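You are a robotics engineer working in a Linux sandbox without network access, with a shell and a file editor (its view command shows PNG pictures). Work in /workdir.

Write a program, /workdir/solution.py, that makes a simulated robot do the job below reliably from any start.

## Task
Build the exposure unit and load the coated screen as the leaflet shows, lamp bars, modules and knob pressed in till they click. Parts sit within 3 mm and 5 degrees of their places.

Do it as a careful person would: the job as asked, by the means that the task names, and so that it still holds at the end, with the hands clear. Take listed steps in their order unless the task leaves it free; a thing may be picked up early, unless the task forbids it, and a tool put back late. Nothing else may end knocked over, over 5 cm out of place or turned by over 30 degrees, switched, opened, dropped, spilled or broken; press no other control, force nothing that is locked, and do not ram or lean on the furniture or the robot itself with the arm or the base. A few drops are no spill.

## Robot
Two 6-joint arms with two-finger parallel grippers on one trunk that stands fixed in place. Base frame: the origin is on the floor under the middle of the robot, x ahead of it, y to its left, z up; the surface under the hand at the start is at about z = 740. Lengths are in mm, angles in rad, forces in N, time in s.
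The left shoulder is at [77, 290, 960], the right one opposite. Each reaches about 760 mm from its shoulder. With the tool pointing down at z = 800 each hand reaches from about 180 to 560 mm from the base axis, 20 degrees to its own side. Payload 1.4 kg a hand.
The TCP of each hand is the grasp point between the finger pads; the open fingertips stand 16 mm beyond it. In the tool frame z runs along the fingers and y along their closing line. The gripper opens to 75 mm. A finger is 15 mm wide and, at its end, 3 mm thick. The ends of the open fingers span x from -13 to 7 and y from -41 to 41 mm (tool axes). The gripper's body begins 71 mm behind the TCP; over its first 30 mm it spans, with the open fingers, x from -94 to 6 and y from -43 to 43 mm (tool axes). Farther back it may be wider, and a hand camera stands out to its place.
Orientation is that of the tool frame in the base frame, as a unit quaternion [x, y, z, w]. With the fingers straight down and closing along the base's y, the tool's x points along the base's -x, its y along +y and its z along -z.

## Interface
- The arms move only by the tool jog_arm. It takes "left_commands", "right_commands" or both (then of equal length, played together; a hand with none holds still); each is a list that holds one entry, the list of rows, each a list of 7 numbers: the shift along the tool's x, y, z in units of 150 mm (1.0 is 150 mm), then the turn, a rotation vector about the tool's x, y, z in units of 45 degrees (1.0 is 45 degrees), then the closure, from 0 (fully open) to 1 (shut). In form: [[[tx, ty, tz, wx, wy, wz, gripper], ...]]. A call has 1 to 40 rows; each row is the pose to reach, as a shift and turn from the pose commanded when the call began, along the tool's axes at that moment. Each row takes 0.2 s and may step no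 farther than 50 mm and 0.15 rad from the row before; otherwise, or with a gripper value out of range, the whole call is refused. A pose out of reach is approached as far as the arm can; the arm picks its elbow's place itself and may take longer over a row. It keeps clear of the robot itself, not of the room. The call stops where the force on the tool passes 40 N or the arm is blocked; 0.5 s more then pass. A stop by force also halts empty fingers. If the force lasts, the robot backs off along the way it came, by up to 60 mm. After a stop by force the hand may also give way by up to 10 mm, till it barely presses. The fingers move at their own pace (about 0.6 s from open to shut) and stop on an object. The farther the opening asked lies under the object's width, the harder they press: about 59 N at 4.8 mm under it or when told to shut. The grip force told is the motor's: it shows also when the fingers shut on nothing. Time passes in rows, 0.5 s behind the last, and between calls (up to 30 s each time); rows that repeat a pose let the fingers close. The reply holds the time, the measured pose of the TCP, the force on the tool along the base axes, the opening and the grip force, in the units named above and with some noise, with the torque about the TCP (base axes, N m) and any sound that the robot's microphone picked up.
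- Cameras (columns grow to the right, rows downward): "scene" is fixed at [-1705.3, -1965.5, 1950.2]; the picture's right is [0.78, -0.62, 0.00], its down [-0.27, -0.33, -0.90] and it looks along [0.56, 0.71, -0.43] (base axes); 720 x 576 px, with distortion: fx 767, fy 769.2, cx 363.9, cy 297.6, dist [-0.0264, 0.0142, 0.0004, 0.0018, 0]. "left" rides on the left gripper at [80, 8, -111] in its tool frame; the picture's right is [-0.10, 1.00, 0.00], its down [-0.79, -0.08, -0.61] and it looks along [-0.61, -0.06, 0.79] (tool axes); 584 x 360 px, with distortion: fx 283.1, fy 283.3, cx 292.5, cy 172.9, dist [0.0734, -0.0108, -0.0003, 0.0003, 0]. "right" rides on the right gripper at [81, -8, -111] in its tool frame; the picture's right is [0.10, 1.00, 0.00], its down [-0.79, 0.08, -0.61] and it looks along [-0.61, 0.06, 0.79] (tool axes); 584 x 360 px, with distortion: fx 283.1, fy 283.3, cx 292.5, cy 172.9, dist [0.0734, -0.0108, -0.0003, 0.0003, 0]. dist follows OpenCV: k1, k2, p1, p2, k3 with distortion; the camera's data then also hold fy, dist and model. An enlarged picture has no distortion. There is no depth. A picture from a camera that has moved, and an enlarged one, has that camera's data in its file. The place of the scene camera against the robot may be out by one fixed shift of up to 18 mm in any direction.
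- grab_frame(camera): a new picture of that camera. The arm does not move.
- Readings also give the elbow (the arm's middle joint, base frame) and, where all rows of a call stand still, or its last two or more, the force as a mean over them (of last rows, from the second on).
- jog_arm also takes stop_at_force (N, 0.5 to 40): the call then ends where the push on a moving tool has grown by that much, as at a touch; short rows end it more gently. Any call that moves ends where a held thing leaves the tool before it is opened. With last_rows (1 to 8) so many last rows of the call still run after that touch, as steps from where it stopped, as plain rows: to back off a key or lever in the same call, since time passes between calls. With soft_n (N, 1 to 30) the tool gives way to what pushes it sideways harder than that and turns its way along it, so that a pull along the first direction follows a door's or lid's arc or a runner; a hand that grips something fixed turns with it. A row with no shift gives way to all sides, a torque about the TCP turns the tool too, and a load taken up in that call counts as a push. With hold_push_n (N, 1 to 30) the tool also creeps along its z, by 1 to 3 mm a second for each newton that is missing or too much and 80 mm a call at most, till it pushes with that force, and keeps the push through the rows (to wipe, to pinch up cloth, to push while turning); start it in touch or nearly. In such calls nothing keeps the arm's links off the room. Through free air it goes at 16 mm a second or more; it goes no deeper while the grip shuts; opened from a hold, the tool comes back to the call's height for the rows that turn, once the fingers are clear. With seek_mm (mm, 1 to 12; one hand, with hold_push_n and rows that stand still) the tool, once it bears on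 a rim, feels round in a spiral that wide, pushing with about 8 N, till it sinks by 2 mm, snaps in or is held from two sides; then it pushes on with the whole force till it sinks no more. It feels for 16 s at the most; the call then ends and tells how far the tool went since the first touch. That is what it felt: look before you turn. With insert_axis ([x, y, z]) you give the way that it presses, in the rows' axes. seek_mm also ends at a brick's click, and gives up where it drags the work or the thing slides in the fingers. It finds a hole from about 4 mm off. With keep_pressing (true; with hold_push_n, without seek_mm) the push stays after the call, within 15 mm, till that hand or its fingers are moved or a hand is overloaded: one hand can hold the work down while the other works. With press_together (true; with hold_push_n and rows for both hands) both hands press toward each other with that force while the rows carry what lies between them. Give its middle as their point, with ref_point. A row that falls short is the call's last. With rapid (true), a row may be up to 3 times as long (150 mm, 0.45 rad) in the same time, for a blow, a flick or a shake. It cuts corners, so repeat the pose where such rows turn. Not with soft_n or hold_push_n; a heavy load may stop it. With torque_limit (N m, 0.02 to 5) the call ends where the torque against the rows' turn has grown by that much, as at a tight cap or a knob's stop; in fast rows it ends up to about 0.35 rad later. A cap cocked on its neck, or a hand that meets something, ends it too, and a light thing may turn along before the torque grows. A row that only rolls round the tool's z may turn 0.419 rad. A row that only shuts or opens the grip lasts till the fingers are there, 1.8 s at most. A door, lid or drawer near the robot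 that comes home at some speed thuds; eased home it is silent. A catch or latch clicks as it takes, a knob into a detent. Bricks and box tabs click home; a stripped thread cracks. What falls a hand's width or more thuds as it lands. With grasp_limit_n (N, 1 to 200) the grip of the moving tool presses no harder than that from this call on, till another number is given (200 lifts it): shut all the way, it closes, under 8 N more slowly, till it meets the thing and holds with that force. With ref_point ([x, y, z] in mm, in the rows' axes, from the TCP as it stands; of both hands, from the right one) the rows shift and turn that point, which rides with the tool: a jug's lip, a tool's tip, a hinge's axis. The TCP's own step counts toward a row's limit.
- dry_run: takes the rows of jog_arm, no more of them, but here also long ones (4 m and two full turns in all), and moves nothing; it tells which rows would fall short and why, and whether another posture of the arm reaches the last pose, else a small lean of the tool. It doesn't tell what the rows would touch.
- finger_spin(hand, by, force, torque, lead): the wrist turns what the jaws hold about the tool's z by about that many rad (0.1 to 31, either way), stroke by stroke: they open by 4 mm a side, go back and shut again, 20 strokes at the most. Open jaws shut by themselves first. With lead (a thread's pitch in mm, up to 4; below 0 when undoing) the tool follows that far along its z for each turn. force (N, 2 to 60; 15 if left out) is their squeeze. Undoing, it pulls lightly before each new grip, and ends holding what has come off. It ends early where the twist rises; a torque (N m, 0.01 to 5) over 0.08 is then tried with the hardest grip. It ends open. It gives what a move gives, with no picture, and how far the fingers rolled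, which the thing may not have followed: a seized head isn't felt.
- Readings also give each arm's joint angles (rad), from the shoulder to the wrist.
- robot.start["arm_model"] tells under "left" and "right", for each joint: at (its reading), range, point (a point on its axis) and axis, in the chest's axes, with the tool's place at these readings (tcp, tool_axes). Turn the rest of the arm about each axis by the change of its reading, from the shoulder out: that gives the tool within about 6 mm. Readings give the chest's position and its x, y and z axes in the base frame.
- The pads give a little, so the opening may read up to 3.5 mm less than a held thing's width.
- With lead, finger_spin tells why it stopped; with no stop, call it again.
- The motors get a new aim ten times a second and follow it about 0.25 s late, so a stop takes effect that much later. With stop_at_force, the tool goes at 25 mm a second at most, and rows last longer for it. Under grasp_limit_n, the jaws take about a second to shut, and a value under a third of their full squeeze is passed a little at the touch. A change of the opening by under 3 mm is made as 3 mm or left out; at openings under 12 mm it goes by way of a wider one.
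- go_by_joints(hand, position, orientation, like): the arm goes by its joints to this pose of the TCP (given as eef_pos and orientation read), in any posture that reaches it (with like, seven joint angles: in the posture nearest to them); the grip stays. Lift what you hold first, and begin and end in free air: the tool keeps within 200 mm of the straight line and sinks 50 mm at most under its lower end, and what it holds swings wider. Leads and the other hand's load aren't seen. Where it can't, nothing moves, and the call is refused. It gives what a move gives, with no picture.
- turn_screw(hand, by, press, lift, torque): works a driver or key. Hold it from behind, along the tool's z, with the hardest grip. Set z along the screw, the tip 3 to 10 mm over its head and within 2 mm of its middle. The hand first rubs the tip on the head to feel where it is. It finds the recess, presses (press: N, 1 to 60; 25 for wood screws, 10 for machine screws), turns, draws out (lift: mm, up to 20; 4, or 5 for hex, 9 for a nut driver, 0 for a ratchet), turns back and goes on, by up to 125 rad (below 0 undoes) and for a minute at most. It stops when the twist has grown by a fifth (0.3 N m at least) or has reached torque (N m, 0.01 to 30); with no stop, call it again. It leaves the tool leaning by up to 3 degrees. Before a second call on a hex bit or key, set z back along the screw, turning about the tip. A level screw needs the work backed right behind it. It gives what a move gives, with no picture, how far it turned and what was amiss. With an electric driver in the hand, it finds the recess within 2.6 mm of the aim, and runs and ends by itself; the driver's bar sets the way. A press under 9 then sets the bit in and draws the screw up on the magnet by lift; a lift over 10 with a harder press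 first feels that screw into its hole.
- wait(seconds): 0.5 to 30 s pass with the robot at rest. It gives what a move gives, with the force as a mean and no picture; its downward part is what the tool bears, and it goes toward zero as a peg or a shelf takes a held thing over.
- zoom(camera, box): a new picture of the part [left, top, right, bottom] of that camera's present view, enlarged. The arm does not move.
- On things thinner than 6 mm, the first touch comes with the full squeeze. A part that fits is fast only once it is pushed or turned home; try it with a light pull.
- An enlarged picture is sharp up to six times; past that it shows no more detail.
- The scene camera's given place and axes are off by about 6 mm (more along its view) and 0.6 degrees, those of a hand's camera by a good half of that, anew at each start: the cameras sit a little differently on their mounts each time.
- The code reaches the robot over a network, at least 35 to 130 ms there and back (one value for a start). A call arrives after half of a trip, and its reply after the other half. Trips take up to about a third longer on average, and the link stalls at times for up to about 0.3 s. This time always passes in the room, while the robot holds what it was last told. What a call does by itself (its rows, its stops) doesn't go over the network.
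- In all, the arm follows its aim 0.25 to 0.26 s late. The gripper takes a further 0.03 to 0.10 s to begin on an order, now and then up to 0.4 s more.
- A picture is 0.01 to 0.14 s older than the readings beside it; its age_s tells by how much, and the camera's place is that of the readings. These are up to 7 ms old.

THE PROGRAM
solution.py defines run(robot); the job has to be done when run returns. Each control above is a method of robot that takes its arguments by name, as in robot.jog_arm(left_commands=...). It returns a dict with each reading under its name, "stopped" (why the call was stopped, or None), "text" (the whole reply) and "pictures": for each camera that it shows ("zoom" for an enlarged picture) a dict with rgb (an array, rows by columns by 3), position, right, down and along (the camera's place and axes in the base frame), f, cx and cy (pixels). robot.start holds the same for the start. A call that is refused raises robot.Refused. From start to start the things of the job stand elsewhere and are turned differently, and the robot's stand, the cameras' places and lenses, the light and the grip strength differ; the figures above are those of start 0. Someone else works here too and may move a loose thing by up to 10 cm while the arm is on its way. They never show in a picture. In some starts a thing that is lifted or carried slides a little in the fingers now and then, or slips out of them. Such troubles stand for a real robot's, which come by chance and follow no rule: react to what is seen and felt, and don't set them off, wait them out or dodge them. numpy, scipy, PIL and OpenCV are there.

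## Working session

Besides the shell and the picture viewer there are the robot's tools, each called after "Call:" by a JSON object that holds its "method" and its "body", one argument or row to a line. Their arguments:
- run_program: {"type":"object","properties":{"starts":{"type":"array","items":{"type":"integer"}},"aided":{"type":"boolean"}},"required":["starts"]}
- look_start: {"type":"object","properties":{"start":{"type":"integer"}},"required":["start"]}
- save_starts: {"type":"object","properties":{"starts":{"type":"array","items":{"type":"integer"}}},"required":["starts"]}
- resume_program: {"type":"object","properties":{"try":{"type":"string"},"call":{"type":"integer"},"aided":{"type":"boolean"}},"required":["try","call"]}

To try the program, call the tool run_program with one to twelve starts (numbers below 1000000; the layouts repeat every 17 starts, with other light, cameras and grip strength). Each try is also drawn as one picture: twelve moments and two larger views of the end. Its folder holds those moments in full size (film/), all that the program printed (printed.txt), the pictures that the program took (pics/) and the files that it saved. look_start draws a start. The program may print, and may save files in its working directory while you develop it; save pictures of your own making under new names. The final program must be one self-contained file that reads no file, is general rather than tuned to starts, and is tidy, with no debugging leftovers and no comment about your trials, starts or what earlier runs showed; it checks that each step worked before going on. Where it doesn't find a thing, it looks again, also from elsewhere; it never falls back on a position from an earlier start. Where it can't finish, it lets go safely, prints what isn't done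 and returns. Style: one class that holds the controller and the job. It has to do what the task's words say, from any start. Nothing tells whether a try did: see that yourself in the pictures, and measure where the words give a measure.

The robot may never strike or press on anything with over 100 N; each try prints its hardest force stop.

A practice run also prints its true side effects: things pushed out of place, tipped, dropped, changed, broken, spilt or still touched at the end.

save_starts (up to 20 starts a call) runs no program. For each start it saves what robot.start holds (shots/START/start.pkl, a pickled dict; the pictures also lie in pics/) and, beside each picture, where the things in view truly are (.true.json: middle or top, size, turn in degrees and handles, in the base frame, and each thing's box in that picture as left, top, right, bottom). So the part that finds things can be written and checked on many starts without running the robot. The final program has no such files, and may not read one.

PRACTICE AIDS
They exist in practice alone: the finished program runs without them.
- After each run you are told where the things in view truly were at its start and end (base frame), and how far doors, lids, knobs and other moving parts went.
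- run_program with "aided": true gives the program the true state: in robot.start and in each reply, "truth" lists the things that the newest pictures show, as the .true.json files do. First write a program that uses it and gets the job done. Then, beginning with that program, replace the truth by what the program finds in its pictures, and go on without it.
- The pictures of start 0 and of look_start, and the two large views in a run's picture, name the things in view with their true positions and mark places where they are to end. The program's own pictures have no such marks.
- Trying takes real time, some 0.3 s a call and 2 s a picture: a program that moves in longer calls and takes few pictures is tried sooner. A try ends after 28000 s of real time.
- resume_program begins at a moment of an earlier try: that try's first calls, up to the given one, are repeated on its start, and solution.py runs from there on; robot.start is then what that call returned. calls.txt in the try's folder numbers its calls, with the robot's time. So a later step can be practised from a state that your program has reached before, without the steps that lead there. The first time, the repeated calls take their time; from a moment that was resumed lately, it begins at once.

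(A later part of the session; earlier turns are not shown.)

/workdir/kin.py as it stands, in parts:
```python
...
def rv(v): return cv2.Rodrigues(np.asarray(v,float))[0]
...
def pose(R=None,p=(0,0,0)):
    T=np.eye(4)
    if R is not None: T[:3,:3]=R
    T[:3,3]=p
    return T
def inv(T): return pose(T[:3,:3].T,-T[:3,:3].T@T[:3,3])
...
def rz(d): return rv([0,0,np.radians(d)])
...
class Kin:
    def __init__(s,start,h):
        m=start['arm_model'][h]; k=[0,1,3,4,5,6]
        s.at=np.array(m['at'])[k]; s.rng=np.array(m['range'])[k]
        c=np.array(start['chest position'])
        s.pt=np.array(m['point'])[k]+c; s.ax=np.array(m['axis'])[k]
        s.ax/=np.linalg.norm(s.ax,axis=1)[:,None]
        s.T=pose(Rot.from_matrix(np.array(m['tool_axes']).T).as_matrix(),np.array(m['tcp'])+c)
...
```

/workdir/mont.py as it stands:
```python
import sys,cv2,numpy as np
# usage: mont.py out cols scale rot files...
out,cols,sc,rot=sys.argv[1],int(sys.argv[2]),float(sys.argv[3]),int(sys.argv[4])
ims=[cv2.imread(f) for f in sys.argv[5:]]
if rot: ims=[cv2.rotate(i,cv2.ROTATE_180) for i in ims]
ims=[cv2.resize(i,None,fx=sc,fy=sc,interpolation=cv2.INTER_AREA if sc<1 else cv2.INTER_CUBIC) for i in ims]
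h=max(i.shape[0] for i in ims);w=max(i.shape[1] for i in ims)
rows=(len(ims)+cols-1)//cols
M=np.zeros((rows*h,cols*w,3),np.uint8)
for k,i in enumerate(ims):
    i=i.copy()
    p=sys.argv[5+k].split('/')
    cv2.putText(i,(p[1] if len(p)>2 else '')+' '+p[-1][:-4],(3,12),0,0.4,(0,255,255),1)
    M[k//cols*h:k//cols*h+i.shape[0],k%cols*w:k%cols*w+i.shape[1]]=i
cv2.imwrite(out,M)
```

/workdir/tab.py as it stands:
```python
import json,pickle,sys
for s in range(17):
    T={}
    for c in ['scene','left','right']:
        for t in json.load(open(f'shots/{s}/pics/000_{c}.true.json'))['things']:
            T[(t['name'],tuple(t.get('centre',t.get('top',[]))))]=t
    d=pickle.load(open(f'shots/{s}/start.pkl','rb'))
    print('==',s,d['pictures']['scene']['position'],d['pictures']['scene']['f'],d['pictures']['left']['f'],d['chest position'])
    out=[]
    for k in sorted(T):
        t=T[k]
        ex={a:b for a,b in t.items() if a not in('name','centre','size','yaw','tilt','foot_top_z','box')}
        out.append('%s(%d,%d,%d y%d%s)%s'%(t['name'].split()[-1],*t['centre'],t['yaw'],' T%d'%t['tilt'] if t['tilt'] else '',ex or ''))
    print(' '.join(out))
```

```bash
cd /workdir
cat > vis.py <<'E'
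from kin import *
from types import SimpleNamespace as NS
def unit(v): return v/(np.linalg.norm(v,axis=-1,keepdims=True)+1e-12)
def apply(T,P): return np.asarray(P,float)@T[:3,:3].T+T[:3,3]
# polarity: weights on log RGB that are greater inside than outside
POL={'any':(0,0,0),'dark':(-.33,-.33,-.33),'light':(.33,.33,.33),'gold':(.6,.4,-1),'purple':(.4,-1,.6),'red':(1,-.6,-.4),'blue':(-1,0,1)}
def edge(a,b,A,B,pol,r=0,flat=0,w=1,step=2.5,tag=0):
    a,b,A,B=[np.array(v,float) for v in(a,b,A,B)]
    n=max(2,int(np.linalg.norm(b-a)/step)); t=(np.arange(n)+.75)/(n+.5)
    C=a+t[:,None]*(b-a)-r*(A+B)
    return np.c_[C,np.tile(np.r_[unit(b-a),A,B,POL[pol],r,flat,w,tag],(n,1))]
def box(cx,cy,lx,ly,z0,z1,pol,r=0,step=2.5,w=1,tag=0):
    c=np.array([cx,cy,(z0+z1)/2]);h=np.array([lx,ly,z1-z0])/2;I=np.eye(3);E=[]
    for k in range(3):
        i,j=(k+1)%3,(k+2)%3
        for s in(-1,1):
            for t in(-1,1):
                m=c+s*h[i]*I[i]+t*h[j]*I[j]
                E.append(edge(m-h[k]*I[k],m+h[k]*I[k],s*I[i],t*I[j],pol,r,0,w,step,tag))
    return np.vstack(E),[np.r_[0,c,h]]
def patch(cx,cy,lx,ly,z,pol,step=2.5,w=1,tag=0):
    c=np.array([cx,cy,z]);h=np.array([lx,ly])/2;I=np.eye(3);E=[]
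    for k in(0,1):
        for s in(-1,1):
            m=c+s*h[k]*I[k];E.append(edge(m-h[1-k]*I[1-k],m+h[1-k]*I[1-k],I[2],s*I[k],pol,0,1,w,step,tag))
    return np.vstack(E),[]
def ring(cx,cy,R,z,up,pol,r=0,flat=0,step=2.5,w=1,tag=0):
    n=max(10,int(2*np.pi*R/step));a=np.arange(n)*2*np.pi/n
    B=np.c_[np.cos(a),np.sin(a),0*a];A=np.tile([0,0,up],(n,1))
    return np.c_[[cx,cy,z]+R*B-r*(A+B),np.cross(A,B),A,B,np.tile(np.r_[POL[pol],r,flat,w,tag],(n,1))],[]
def cyl(cx,cy,R,z0,z1,pol,r=0,step=2.5,w=1,tag=0):
    O=np.zeros(3)
    E=[ring(cx,cy,R,z0,-1,pol,r,0,step,w,tag)[0],ring(cx,cy,R,z1,1,pol,r,0,step,w,tag)[0],
       edge([cx,cy,z0],[cx,cy,z1],O,O,pol,R,2,w,step,tag),edge([cx,cy,z1],[cx,cy,z0],O,O,pol,R,2,w,step,tag)]
    return np.vstack(E),[np.r_[1,cx,cy,(z0+z1)/2,R,R,(z1-z0)/2]]
def model(*ps): return NS(E=np.vstack([p[0] for p in ps]),S=np.array([s for p in ps for s in p[1]]))
def hidden(S,P,eye,shrink=.3):
    """which points the solids hide from the eye"""
    d=(eye-P)[:,None]+1e-9; o=P[:,None]-S[:,1:4]; h=S[:,4:7]-shrink
    a=(-h-o)/d;b=(h-o)/d;lo=np.minimum(a,b);hi=np.maximum(a,b)
    c=S[:,0]==1
    if c.any():
        A=(d[...,:2]**2).sum(-1);B=(o[:,c,:2]*d[...,:2]).sum(-1);q=B*B-A*((o[:,c,:2]**2).sum(-1)-h[c,0]**2)
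        s=np.sqrt(np.maximum(q,0)); lo[:,c,0]=(-B-s)/A; hi[:,c,0]=(-B+s)/A
    return (np.maximum(lo.max(-1),0)<np.minimum(hi.min(-1),1)).any(1)
def outline(M,eye):
    E=M.E;C,D,A,B=E[:,:3],E[:,3:6],E[:,6:9],E[:,9:12];r=E[:,15:16];kind=E[:,16]
    v=unit(eye-C);fa=(A*v).sum(1);fb=(B*v).sum(1)
    n=unit(np.cross(D,v))
    out=np.where((kind==1)[:,None],B,A+B)
    n*=np.where((n*out).sum(1)<0,-1,1)[:,None]
    crease=(kind==0)&(fa>0)&(fb>0)
    show=np.where(kind==1,fa>.1,(kind==2)|(fa>0)|(fb>0))&~crease
    P=C+r*n
    P,D,n,E=P[show],D[show],n[show],E[show]
    k=~hidden(M.S,P+.1*n,eye,.05)
    return P[k],D[k],n[k],E[k]
def picture(p):
    rgb=np.asarray(p['rgb']); f,cx,cy=p['f'],p['cx'],p['cy']
    if 'dist' in p: rgb=cv2.undistort(rgb,np.array([[f,0,cx],[0,p['fy'],cy],[0,0,1]]),np.array(p['dist']),None,np.array([[f,0,cx],[0,f,cy],[0,0,1]]))
    return NS(rgb=rgb,img=cv2.GaussianBlur(rgb.astype(np.float32),(0,0),.8),f=f,c=np.array([cx,cy])-.5,T=pose(Rot.from_matrix(np.array([p['right'],p['down'],p['along']]).T).as_matrix(),p['position']),mask=np.zeros(rgb.shape[:2],np.uint8))
def project(pic,X): return pic.c+pic.f*X[...,:2]/np.maximum(X[...,2:],5)
def sample(img,uv): return cv2.remap(img,uv[...,0].astype(np.float32),uv[...,1].astype(np.float32),cv2.INTER_LINEAR,borderMode=cv2.BORDER_REPLICATE)
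def search(pic,M,T,R):
    """T: model in camera"""
    P,D,n,E=outline(M,inv(T)[:3,3])
    X=apply(T,P);u=project(pic,X);H,W=pic.mask.shape
    k=(X[:,2]>30)&(u>4).all(1)&(u<[W-5,H-5]).all(1)
    k[k]=pic.mask[u[k,1].astype(int),u[k,0].astype(int)]==0
    P,D,n,E,X,u=P[k],D[k],n[k],E[k],X[k],u[k]
    if not len(P): return None
    t=unit(project(pic,apply(T,P+.1*D))-u);m=t[:,::-1]*[1,-1]
    m*=np.sign(((project(pic,apply(T,P+.1*n))-u)*m).sum(1))[:,None]
    s=np.arange(-R-3,R+4.);L=u[:,None]+s[:,None]*m[:,None]
    prof=sum(sample(pic.img,L+a*t[:,None]) for a in(-1.5,0,1.5))/3
    g=np.linalg.norm(prof[:,2:]-prof[:,:-2],axis=2)[:,1:-1]
    a,b,c=g[:,:-2],g[:,1:-1],g[:,2:]
    lg=np.log(prof+12);dl=lg[:,1:-5]-lg[:,5:-1]
    pol=E[:,12:15]
    con=np.where(np.abs(pol).sum(1)[:,None]>0,(dl*pol[:,None]).sum(2),np.linalg.norm(dl,axis=2)*.5)
    w=np.clip((con-.03)/.15,0,1)*((b>a)&(b>=c))*b/(b+6)
    off=s[3:-3]+np.clip(.5*(a-c)/(a-2*b+c-1e-6),-.5,.5)
    return NS(P=P,u=u,m=m,off=off,w=w,E=E)
def fit(pic,M,T,sig=(12,8,5,3,2,1.2,1.2),prior=None):
    c0=None
    for sg in sig:
        S=search(pic,M,T,int(2.5*sg)+1)
        if S is None: return T,0,None
        for it in range(4):
            X=apply(T,S.P);d=((project(pic,X)-S.u)*S.m).sum(1)
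            e=S.off-d[:,None];p=S.w*np.exp(-.5*(e/sg)**2);tot=p.sum(1)
            r=(p*e).sum(1)/(tot+1e-9);wt=tot/(tot+.15)*S.E[:,17]
            G=np.c_[S.m,-(S.m*X[:,:2]).sum(1)/X[:,2]]*(pic.f/X[:,2:])
            c=X.mean(0);J=np.c_[G,np.cross(X-c,G)]
            Hh=(J*wt[:,None]).T@J+np.diag([1e-2]*3+[1e3]*3)*sg**2
            x=np.linalg.solve(Hh,J.T@(wt*r));R=rv(x[3:])
            T=pose(R,c-R@c+x[:3])@T
    S.r=r;S.wt=wt;S.good=p.max(1);S.z=X[:,2]
    return T,np.average(S.good>.2,weights=S.E[:,17]),S
def draw(pic,S,sc=1.5):
    im=cv2.resize(pic.rgb[...,::-1],None,fx=sc,fy=sc,interpolation=cv2.INTER_CUBIC)
    for s in S:
      if s is not None:
        for u,g in zip(s.u,s.good): cv2.circle(im,tuple((((u+.5)*sc-.5)*16).astype(int)),12,(0,255,0) if g>.2 else (0,0,255),-1,cv2.LINE_AA,4)
    return im
FING=np.array([[4,0,14],[0,0,16],[-10,0,13],[-52,0,-42],[-60,0,-71],[11,0,-71],[5,0,-13],[4,2,14],[-10,2,13],[4,26,-50],[4,26,-71],[-40,26,-71]],float)
def fingermask(pic,C,w,grow=3):
    I=inv(C)
    for s in(-1,1):
        u=project(pic,apply(I,(FING+[0,w/2,0])*[1,s,1])).astype(np.int32)
        hull=cv2.convexHull(u);cv2.fillConvexPoly(pic.mask,hull,1);cv2.polylines(pic.mask,[hull],True,1,max(1,int(2*grow*pic.f/130)))
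    pic.mask[max(0,int(pic.c[1]+.33*pic.f)):]=1
def case_model():
    ps=[box(102,0,76,190,0,20,'blue',1,6,tag=1),box(-38,93,204,4,0,20,'dark',.5,6,tag=2),box(-38,-93,204,4,0,20,'dark',.5,6,tag=3),box(-138,0,4,190,0,20,'dark',.5,6,tag=4)]
    ps.append((np.zeros((0,19)),[np.r_[0,0,0,3,139,94,3]]))
    for y in(-54,-18,18,54):
        for s in(-1,1):
            ps+=[patch(-40+s*52,y,6,6,6,'gold',tag=5),box(-40+s*62,y,3,21,6,13,'dark',tag=6)]
            ps+=[box(-40+s*54,y+t*9,16,3,6,13,'dark',tag=7) for t in(-1,1)]
    for i,(x,y,lx,ly) in enumerate(((83,-62,24,24),(101,12,40,40),(101,68,50,30))):
        for s in(-1,1):
            ps+=[patch(x+6*s,y,6,6,20,'gold',tag=8+i),box(x+s*(lx/2+2),y,3,ly+7,20,26,'dark',tag=11+i),box(x,y+s*(ly/2+2),lx+7,3,20,26,'dark',tag=11+i)]
    return model(*ps)
E
cat > t2.py <<'E'
from vis import *
import pickle,sys,time
np.set_printoptions(precision=2,suppress=True,linewidth=150)
M=case_model();OUT=[]
for run in ('12','4','10'):
  st,D=pickle.load(open(f'runs/006_start{run}/calib.pkl','rb'))
  c=[t for t in st['truth'] if 'case' in t['name']][0];W=pose(rz(c['yaw']),[*c['centre'][:2],740])
  t0=time.time();sc=[]
  for i,d in enumerate(D):
    pic=picture(d['pic']);C=inv(d['T'])@pic.T;fingermask(pic,C,d['w'],4)
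    best=None;rng=np.random.default_rng(0)
    for k in range(25):
        T0=inv(d['T']@pose(rv(rng.normal(0,.04,3)*(k>0)))@C)@W
        if k==0 and i and np.abs(d['q']-D[i-1]['q']).max()<.01: T0=T
        r=fit(pic,M,T0)
        if best is None or r[1]>best[1]:best=r
        if best[1]>.5:break
    T,s,S=best;sc.append(s)
    OUT.append(dict(run=run,i=i,T=T,s=s,W=W))
    cv2.imwrite(f'tmp/c{run}_{i}.png',draw(pic,[S]))
  print(np.array(sc),time.time()-t0)
pickle.dump(OUT,open('tmp/fits.pkl','wb'))
E
python3 t2.py; python3 mont.py m.png 2 1 0 tmp/c12_{0,4,9,33}.png
```

```text
[0.89 0.88 0.87 0.9  0.9  0.88 0.86 0.85 0.89 0.84 0.82 0.87 0.91 0.88 0.83 0.85 0.9  0.83 0.91 0.81 0.58 0.86 0.9  0.88 0.84 0.83 0.89 0.91 0.91
 0.93 0.93 0.87 0.85 0.91 0.82 0.85 0.89 0.94 0.86 0.9  0.94 0.94 0.83 0.79 0.81 0.64 0.85 0.79 0.9  0.83 0.75 0.84 0.9  0.82 0.84 0.93 0.9  0.83
 0.91 0.89 0.89 0.88] 7.08024787902832
[0.89 0.88 0.88 0.9  0.85 0.89 0.84 0.86 0.89 0.86 0.77 0.86 0.91 0.87 0.8  0.83 0.91 0.85 0.86 0.82 0.83 0.87 0.89 0.7  0.76 0.87 0.85 0.92 0.92
 0.92 0.92 0.53 0.81 0.88 0.78 0.81 0.81 0.85 0.71 0.8  0.77 0.76 0.92 0.83 0.86 0.76 0.82 0.91 0.73 0.82 0.77 0.84 0.83 0.84 0.54 0.92 0.75 0.91
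 0.87 0.88 0.89 0.89] 9.016638278961182
[0.9  0.91 0.86 0.89 0.86 0.94 0.91 0.84 0.88 0.86 0.87 0.89 0.92 0.94 0.91 0.89 0.87 0.88 0.88 0.93 0.85 0.87 0.9  0.92 0.94 0.87 0.87 0.88 0.87
 0.86 0.86 0.89 0.87 0.88 0.92 0.71 0.91 0.89 0.88 0.9  0.94 0.88 0.86 0.92 0.51 0.53 0.85 0.9  0.84 0.88 0.87 0.92 0.85 0.92 0.9  0.91 0.85 0.89
 0.89 0.89 0.88 0.9 ] 9.18147873878479
```

View /workdir/m.png

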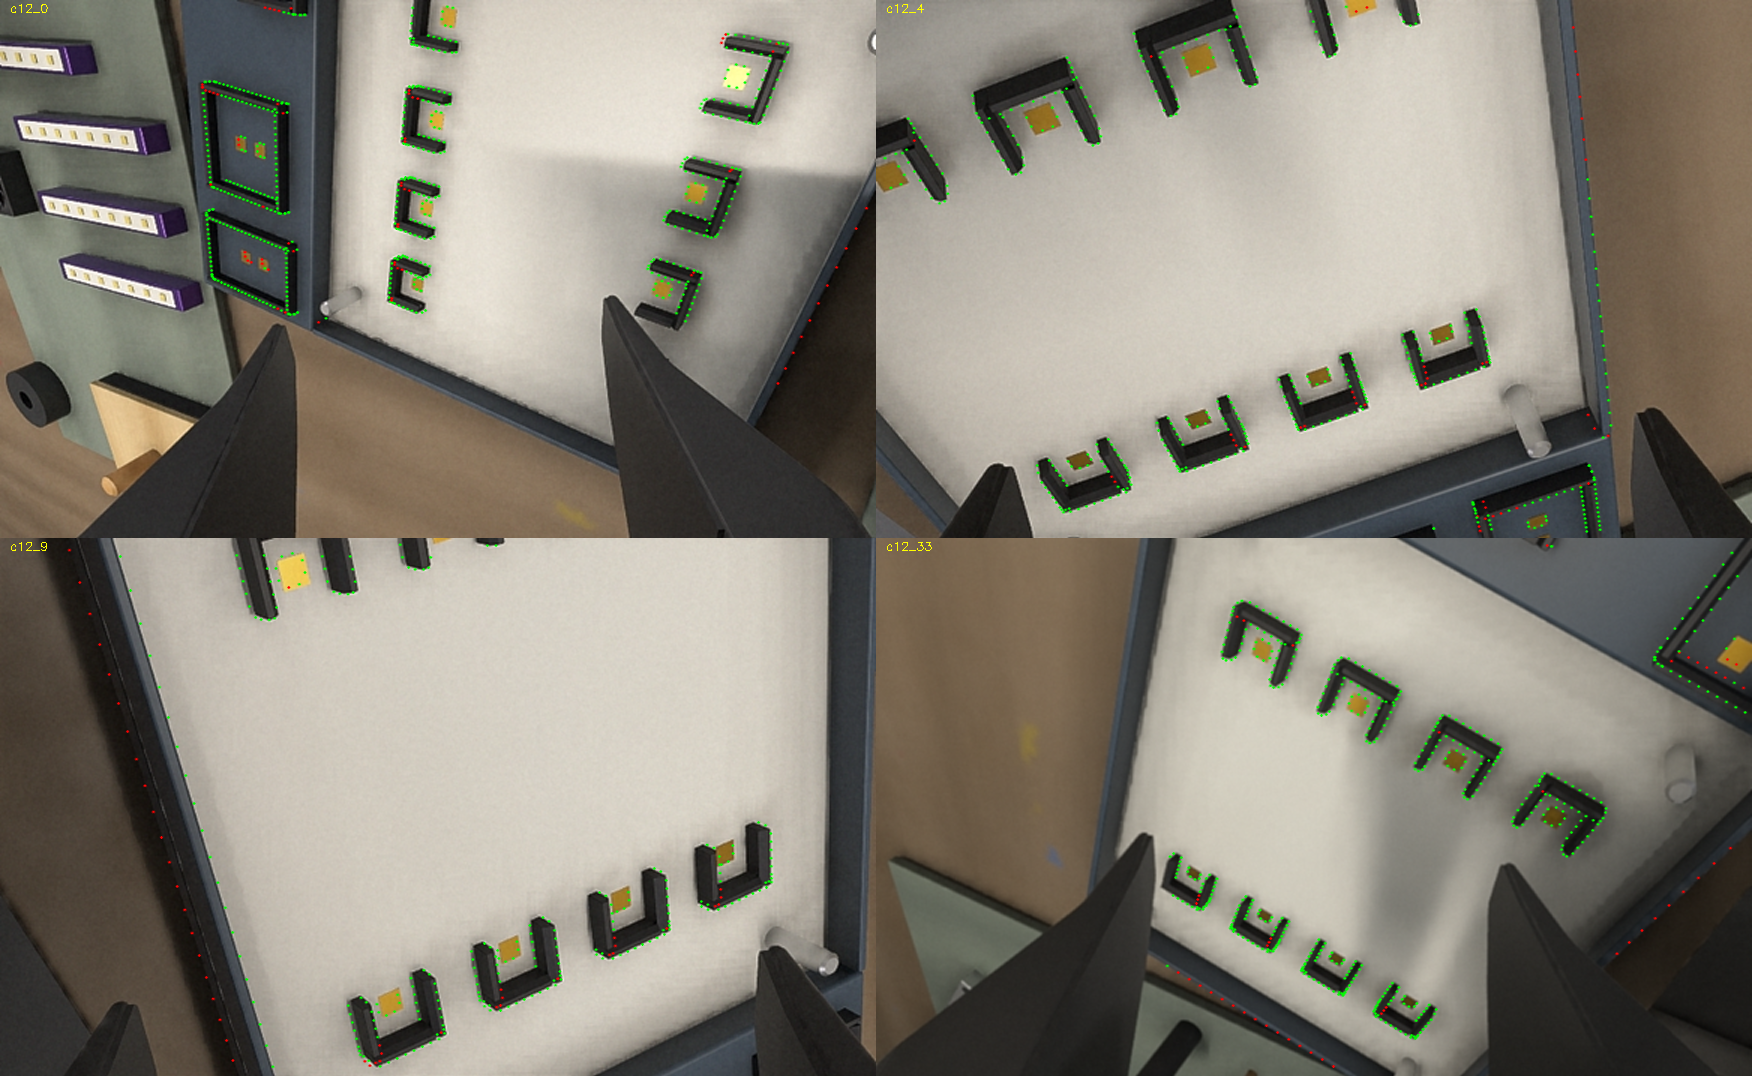

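```bash
cd /workdir; python3 - <<'E'
s=open('vis.py').read()
a=s.index("def edge(");b=s.index("def picture(")
new='''from scipy.spatial import ConvexHull
PK=list(POL)
def edge(a,b,A,B,pol,r=0,kind=0,w=1,step=2.5):
    a,b,A,B=[np.array(v,float) for v in(a,b,A,B)]
    n=int(np.linalg.norm(b-a)/step+.537); t=(np.arange(n)+.75)/(n+.5)
    return np.c_[a+t[:,None]*(b-a),np.tile(np.r_[unit(b-a),A,B,POL[pol],r,kind,w,PK.index(pol)],(n,1))]
def hull(V,pol,r=0,step=2.5,w=1):
    V=np.array(V,float);H=ConvexHull(V);Q=H.equations;E={}
    for i,nb in enumerate(H.neighbors):
        for j in nb:
            if Q[i,:3]@Q[j,:3]<.9999 and tuple(Q[i,:3].round(2))<tuple(Q[j,:3].round(2)):
                a,b=sorted(set(H.simplices[i])&set(H.simplices[j]));E[a,b]=edge(V[a],V[b],Q[i,:3],Q[j,:3],pol,r,0,w,step)
    return np.vstack([E[k] for k in sorted(E)])[:None if w else 0],[(np.unique(Q.round(5),axis=0),PK.index(pol))]
def box(cx,cy,lx,ly,z0,z1,pol,r=0,step=2.5,w=1):
    return hull([(cx+s*lx/2,cy+t*ly/2,z) for s in(-1,1) for t in(-1,1) for z in(z0,z1)],pol,r,step,w)
def wall(cx,cy,ang,length,z0,t,h,c,ch):
    """inner face at cx,cy ; outward normal at ang"""
    V=np.array([(x,s*length/2,z) for s in(-1,1) for x,z in((0,0),(t,0),(t,h),(c,h),(0,h-ch))])
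    return hull(V@rz(ang).T+[cx,cy,z0],'dark')
def patch(cx,cy,lx,ly,z,pol,step=2.5,w=1):
    c=np.array([cx,cy,z]);h=np.array([lx,ly])/2;I=np.eye(3);E=[]
    for k in(0,1):
        for s in(-1,1):
            m=c+s*h[k]*I[k];E.append(edge(m-h[1-k]*I[1-k],m+h[1-k]*I[1-k],I[2],s*I[k],pol,0,1,w,step))
    return np.vstack(E),[]
def ring(cx,cy,R,z,up,pol,r=0,kind=0,step=2.5,w=1):
    n=max(12,int(2*np.pi*R/step));a=np.arange(n)*2*np.pi/n
    B=np.c_[np.cos(a),np.sin(a),0*a];A=np.tile([0,0,up],(n,1))
    return np.c_[[cx,cy,z]+R*B,np.cross(A,B),A,B,np.tile(np.r_[POL[pol],r,kind,w,PK.index(pol)],(n,1))],[]
def cyl(cx,cy,R,z0,z1,pol,r=0,step=2.5,w=1):
    O=np.zeros(3);a=np.arange(16)*np.pi/8
    E=[ring(cx,cy,R,z0,-1,pol,r,0,step,w)[0],ring(cx,cy,R,z1,1,pol,r,0,step,w)[0],
       edge([cx,cy,z0],[cx,cy,z1],O,O,pol,R,2,w,step),edge([cx,cy,z1],[cx,cy,z0],O,O,pol,R,2,w,step)]
    Q=np.r_[np.c_[np.cos(a),np.sin(a),0*a,-.98*R-cx*np.cos(a)-cy*np.sin(a)],[[0,0,1,-z1],[0,0,-1,z0]]]
    return np.vstack(E)[:None if w else 0],[(Q,PK.index(pol))]
def model(*ps):
    S=[s for p in ps for s in p[1]]
    return NS(E=np.vstack([p[0] for p in ps]),Q=np.vstack([s[0] for s in S]).astype(np.float32),at=np.cumsum([0]+[len(s[0]) for s in S[:-1]]),mat=np.array([s[1] for s in S]))
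def crossings(M,P,eye):
    a=P.astype(np.float32)@M.Q[:,:3].T+M.Q[:,3];d=(M.Q[:,:3]@eye.astype(np.float32)+M.Q[:,3])-a
    t=-a/np.where(d==0,1e-6,d)
    lo=np.maximum.reduceat(np.where(d<0,t,-9),M.at,axis=1);hi=np.minimum.reduceat(np.where(d>=0,t,9),M.at,axis=1)
    return (lo<hi)&(lo<1),hi
def contour(E,eye):
    C,D,A,B=E[:,:3],E[:,3:6],E[:,6:9],E[:,9:12];r=E[:,15:16];kind=E[:,16]
    v=unit(eye-C);fa=(A*v).sum(1);fb=(B*v).sum(1)
    n=unit(np.cross(D,v))
    out=np.where((kind==1)[:,None],B,A+B)
    n*=np.where((n*out).sum(1)<0,-1,1)[:,None]
    show=np.where(kind==1,fa>.1,(kind==2)|((fa>0)!=(fb>0)))
    return C+r*(n-A-B),n,show,C+np.where((kind==1)[:,None],.1*(A-B),(r*(kind==2)[:,None]+.15)*n)
def outline(M,eye):
    P,n,show,probe=contour(M.E,eye);i=np.flatnonzero(show)
    hit,hi=crossings(M,probe[i],eye)
    i=i[~(hit&((hi>0)|(M.mat==M.E[i,18:19]))).any(1)]
    return P[i],M.E[i,3:6],n[i],np.c_[M.E[i],i]
'''
s=s[:a]+new+s[b:s.index("def case_model")]
s+='''
CP=dict(zf=6,zd=20,zr=20,xk=64,tr=4,xb=-40,p=36,xp=52,pw=6,pz=.1,g=.4,t=3,h=7,c=2,ch=2,sl=16,sx=52.4,el=21,xs=83,ys=-62,xf=101,yf=12,xd=101,yd=68,dp=6,g2=.4,t2=3,h2=6,px=86,py=71,pr=3.5,ph=30,kx=123,ky=-62,kr=3,kh=32,tc=2.5,tk=2)
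def case_model(**k):
    v=NS(**{**CP,**k})
    ps=[box((140+v.xk)/2,0,140-v.xk,190,0,v.zd,'blue',1,6),box(-140+v.tr/2,0,v.tr,190,0,v.zr,'blue',.5,6),box(0,0,278,188,0,v.zf,'any',w=0)]
    ps+=[box((v.xk-140)/2,s*(95-v.tr/2),140+v.xk,v.tr,0,v.zr,'blue',.5,6) for s in(-1,1)]
    ps.append(patch((v.xk-140+v.tr)/2,0,140+v.xk-v.tr,190-2*v.tr,v.zf,'light',6))
    for y in np.array([-1.5,-.5,.5,1.5])*v.p:
        for s in(-1,1):
            ps+=[patch(v.xb+s*v.xp,y,v.pw,v.pw,v.zf+v.pz,'gold',2),wall(v.xb+s*(60+v.g),y,90-90*s,v.el,v.zf,v.t,v.h,v.c,v.ch)]
            ps+=[wall(v.xb+s*v.sx,y+t*(7+v.g),90*t,v.sl,v.zf,v.t,v.h,v.c,v.ch) for t in(-1,1)]
    for i,(x,y,lx,ly) in enumerate(((v.xs,v.ys,24,24),(v.xf,v.yf,40,40),(v.xd,v.yd,50,30))):
        for s in(-1,1):
            e=2*(v.g2+v.t2)
            ps+=[patch(x+v.dp*s,y,v.pw,v.pw,v.zd+v.pz,'gold',2),wall(x+s*(lx/2+v.g2),y,90-90*s,ly+e,v.zd,v.t2,v.h2,v.c,v.ch),wall(x,y+s*(ly/2+v.g2),90*s,lx+e,v.zd,v.t2,v.h2,v.c,v.ch)]
    for s in(-1,1):
        for t in(-1,1): ps+=[cyl(v.xb+s*v.px,t*v.py,v.pr,v.zf,v.ph,'any2',1,w=.5),ring(v.xb+s*v.px,t*v.py,v.tc,v.ph,1,'any2',0,1,w=.5)]
    ps+=[cyl(v.kx,v.ky,v.kr,v.zd,v.kh,'any2',1,w=.5),ring(v.kx,v.ky,v.tk,v.kh,1,'any2',0,1,w=.5)]
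    return model(*ps)
def refine_params(fn,P0,views,free=None,iters=4,sig=2):
    """views: list of [pic,T]"""
    P=dict(P0);free=free or list(P)
    for it in range(iters):
        M=fn(**P);dM=[fn(**{**P,k:P[k]+1e-3}).E for k in free]
        H=np.eye(len(free))*1.;g=np.zeros(len(free));rs=[]
        for v in views:
            T,sc,S=fit(v[0],M,v[1],(3,sig,sig));v[1]=T
            if S is None: continue
            i=S.E[:,19].astype(int);eye=inv(T)[:3,3];P1=contour(M.E[i],eye)[0]
            X=apply(T,P1);G=np.c_[S.m,-(S.m*X[:,:2]).sum(1)/X[:,2]]*(v[0].f/X[:,2:])
            J=np.c_[G,np.cross(X-X.mean(0),G)];Gm=G@T[:3,:3]
            K=np.array([((contour(E[i],eye)[0]-P1)*Gm).sum(1)/1e-3 if E.shape==M.E.shape else 0*i for E in dM]).T
            w=S.wt[:,None];A=np.linalg.inv((J*w).T@J+1e-3*np.eye(6));B=(K*w).T@J
            H+=(K*w).T@K-B@A@B.T;g+=(K*w).T@S.r-B@A@((J*w).T@S.r);rs.append((np.sqrt(np.average(S.r**2,weights=S.wt)),sc))
        d=np.clip(np.linalg.solve(H,g),-1,1)
        for k,x in zip(free,d):P[k]+=x
        print(np.mean(rs,0))
    sd=np.sqrt(np.diag(np.linalg.inv(H)))
    print(', '.join('%s=%.2f%s'%(k,P[k],'?'*int(s>.1)) for k,s in zip(free,sd)))
    return P
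'''
s=s.replace("POL={'any':(0,0,0),","POL={'any':(0,0,0),'any2':(0,0,0),").replace("'blue':(-1,0,1)","'blue':(-1,-.1,.8)")
open('vis.py','w').write(s)
E
cat > t3.py <<'E'
from vis import *
import pickle,sys,time
F=pickle.load(open('tmp/fits.pkl','rb'));DD={r:pickle.load(open(f'runs/006_start{r}/calib.pkl','rb'))[1] for r in('12','4','10')}
V=[]
for f in F:
    if f['s']<.75: continue
    d=DD[f['run']][f['i']];pic=picture(d['pic']);fingermask(pic,inv(d['T'])@pic.T,d['w'],4);V.append([pic,f['T'],f])
P=refine_params(case_model,CP,V,iters=3,sig=3)
P=refine_params(case_model,P,V,iters=3,sig=1.5)
M=case_model(**P)
for v in V:
    T,s,S=fit(v[0],M,v[1],(2,1.2));v[2].update(T=T,s=s);cv2.imwrite(f"tmp/c{v[2]['run']}_{v[2]['i']}.png",draw(v[0],[S]))
pickle.dump([v[2] for v in V],open('tmp/fits2.pkl','wb'))
E
time python3 t3.py
```

```text
[1.16118558 0.96651008]
[0.7965994  0.97361008]
[0.73741212 0.97367229]
zf=9.00, zd=23.00, zr=22.80, xk=62.61, tr=2.84, xb=-39.98, p=36.05, xp=52.07, pw=6.18, pz=0.14, g=0.30, t=2.98, h=6.43, c=1.07, ch=2.10, sl=14.69?, sx=53.95?, el=20.46, xs=82.23, ys=-62.16, xf=100.35, yf=11.88, xd=100.24, yd=68.28, dp=6.05, g2=0.44, t2=2.57, h2=5.24, px=86.01, py=71.05, pr=3.26, ph=32.95, kx=122.25, ky=-62.12, kr=2.25, kh=34.91, tc=2.50?, tk=2.00?
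[0.57227022 0.9542279 ]
[0.53539782 0.95504077]
[0.55898737 0.95279823]
zf=9.82, zd=23.35, zr=22.73, xk=62.58, tr=2.96, xb=-39.96, p=36.03, xp=52.09?, pw=6.13?, pz=-0.12?, g=0.37, t=2.95, h=6.29, c=1.37, ch=1.91, sl=16.33?, sx=54.84, el=20.54, xs=82.27, ys=-62.00, xf=100.37, yf=11.75, xd=100.29, yd=68.15, dp=6.05?, g2=0.21, t2=3.00, h2=5.43, px=85.98, py=71.05, pr=3.31, ph=32.80, kx=122.21, ky=-62.19, kr=2.54, kh=35.11, tc=2.50?, tk=2.03?
real	1m2.012s
user	1m50.152s
sys	0m3.432s
```

```bash
cd /workdir; export OMP_NUM_THREADS=1 OPENBLAS_NUM_THREADS=1; sed -i "s/^CP=.*/CP=dict(zf=10,zd=23.5,zr=23,xk=62.5,tr=3,xb=-40,p=36,xp=52,pw=6,pz=.1,g=.35,t=3,h=6.3,c=1.5,ch=1.9,sl=16.5,sx=55,el=20.6,xs=82.2,ys=-62,xf=100.2,yf=12,xd=100.2,yd=68,dp=6,g2=.3,t2=3,h2=5.4,px=86,py=71,pr=3.3,ph=33,kx=122.2,ky=-62,kr=2.9,kh=35,tc=2.5,tk=2)/" vis.py; sed -i 's/.1\*(A-B)/.1*A/; s/(M.mat==M.E\[i,18:19\])/((M.mat==M.E[i,18:19])\&(M.E[i,16:17]!=1))/' vis.py; sed -i 's/iters=3,sig=3/iters=4,sig=2/' t3.py; time python3 t3.py;  python3 mont.py m.png 2 1 0 tmp/c12_{4,9,14,45}.png
```

```text
[0.59940181 0.96332491]
[0.57489706 0.96409465]
[0.5734603  0.96545661]
[0.56459496 0.96556862]
zf=10.09, zd=24.20, zr=23.33, xk=62.75, tr=2.82, xb=-39.96, p=36.06, xp=52.09, pw=6.15, pz=-0.08, g=0.36, t=2.95, h=6.52, c=1.37, ch=1.96, sl=16.65, sx=54.99, el=20.57, xs=82.33, ys=-62.06, xf=100.41, yf=11.88, xd=100.34, yd=68.24, dp=6.06, g2=0.35, t2=2.79, h2=5.28, px=86.05, py=71.12, pr=3.30, ph=33.26, kx=122.34, ky=-62.19, kr=2.53, kh=35.15, tc=2.87, tk=2.25
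[0.53081941 0.95662113]
[0.55393446 0.9537973 ]
[0.54880775 0.95475958]
zf=9.93, zd=23.16, zr=22.79, xk=62.46, tr=2.98, xb=-40.00, p=36.02, xp=52.08?, pw=6.13?, pz=-0.14?, g=0.34, t=2.96, h=6.25, c=1.55, ch=1.95, sl=16.62, sx=54.96, el=20.54, xs=82.16, ys=-61.95, xf=100.22, yf=11.75, xd=100.10, yd=68.09, dp=6.05?, g2=0.27, t2=2.94, h2=5.99, px=85.99, py=71.06, pr=3.33, ph=32.69, kx=122.14, ky=-62.20, kr=2.63, kh=34.64, tc=2.88, tk=2.33
real	1m12.923s
user	1m9.516s
sys	0m3.435s
```

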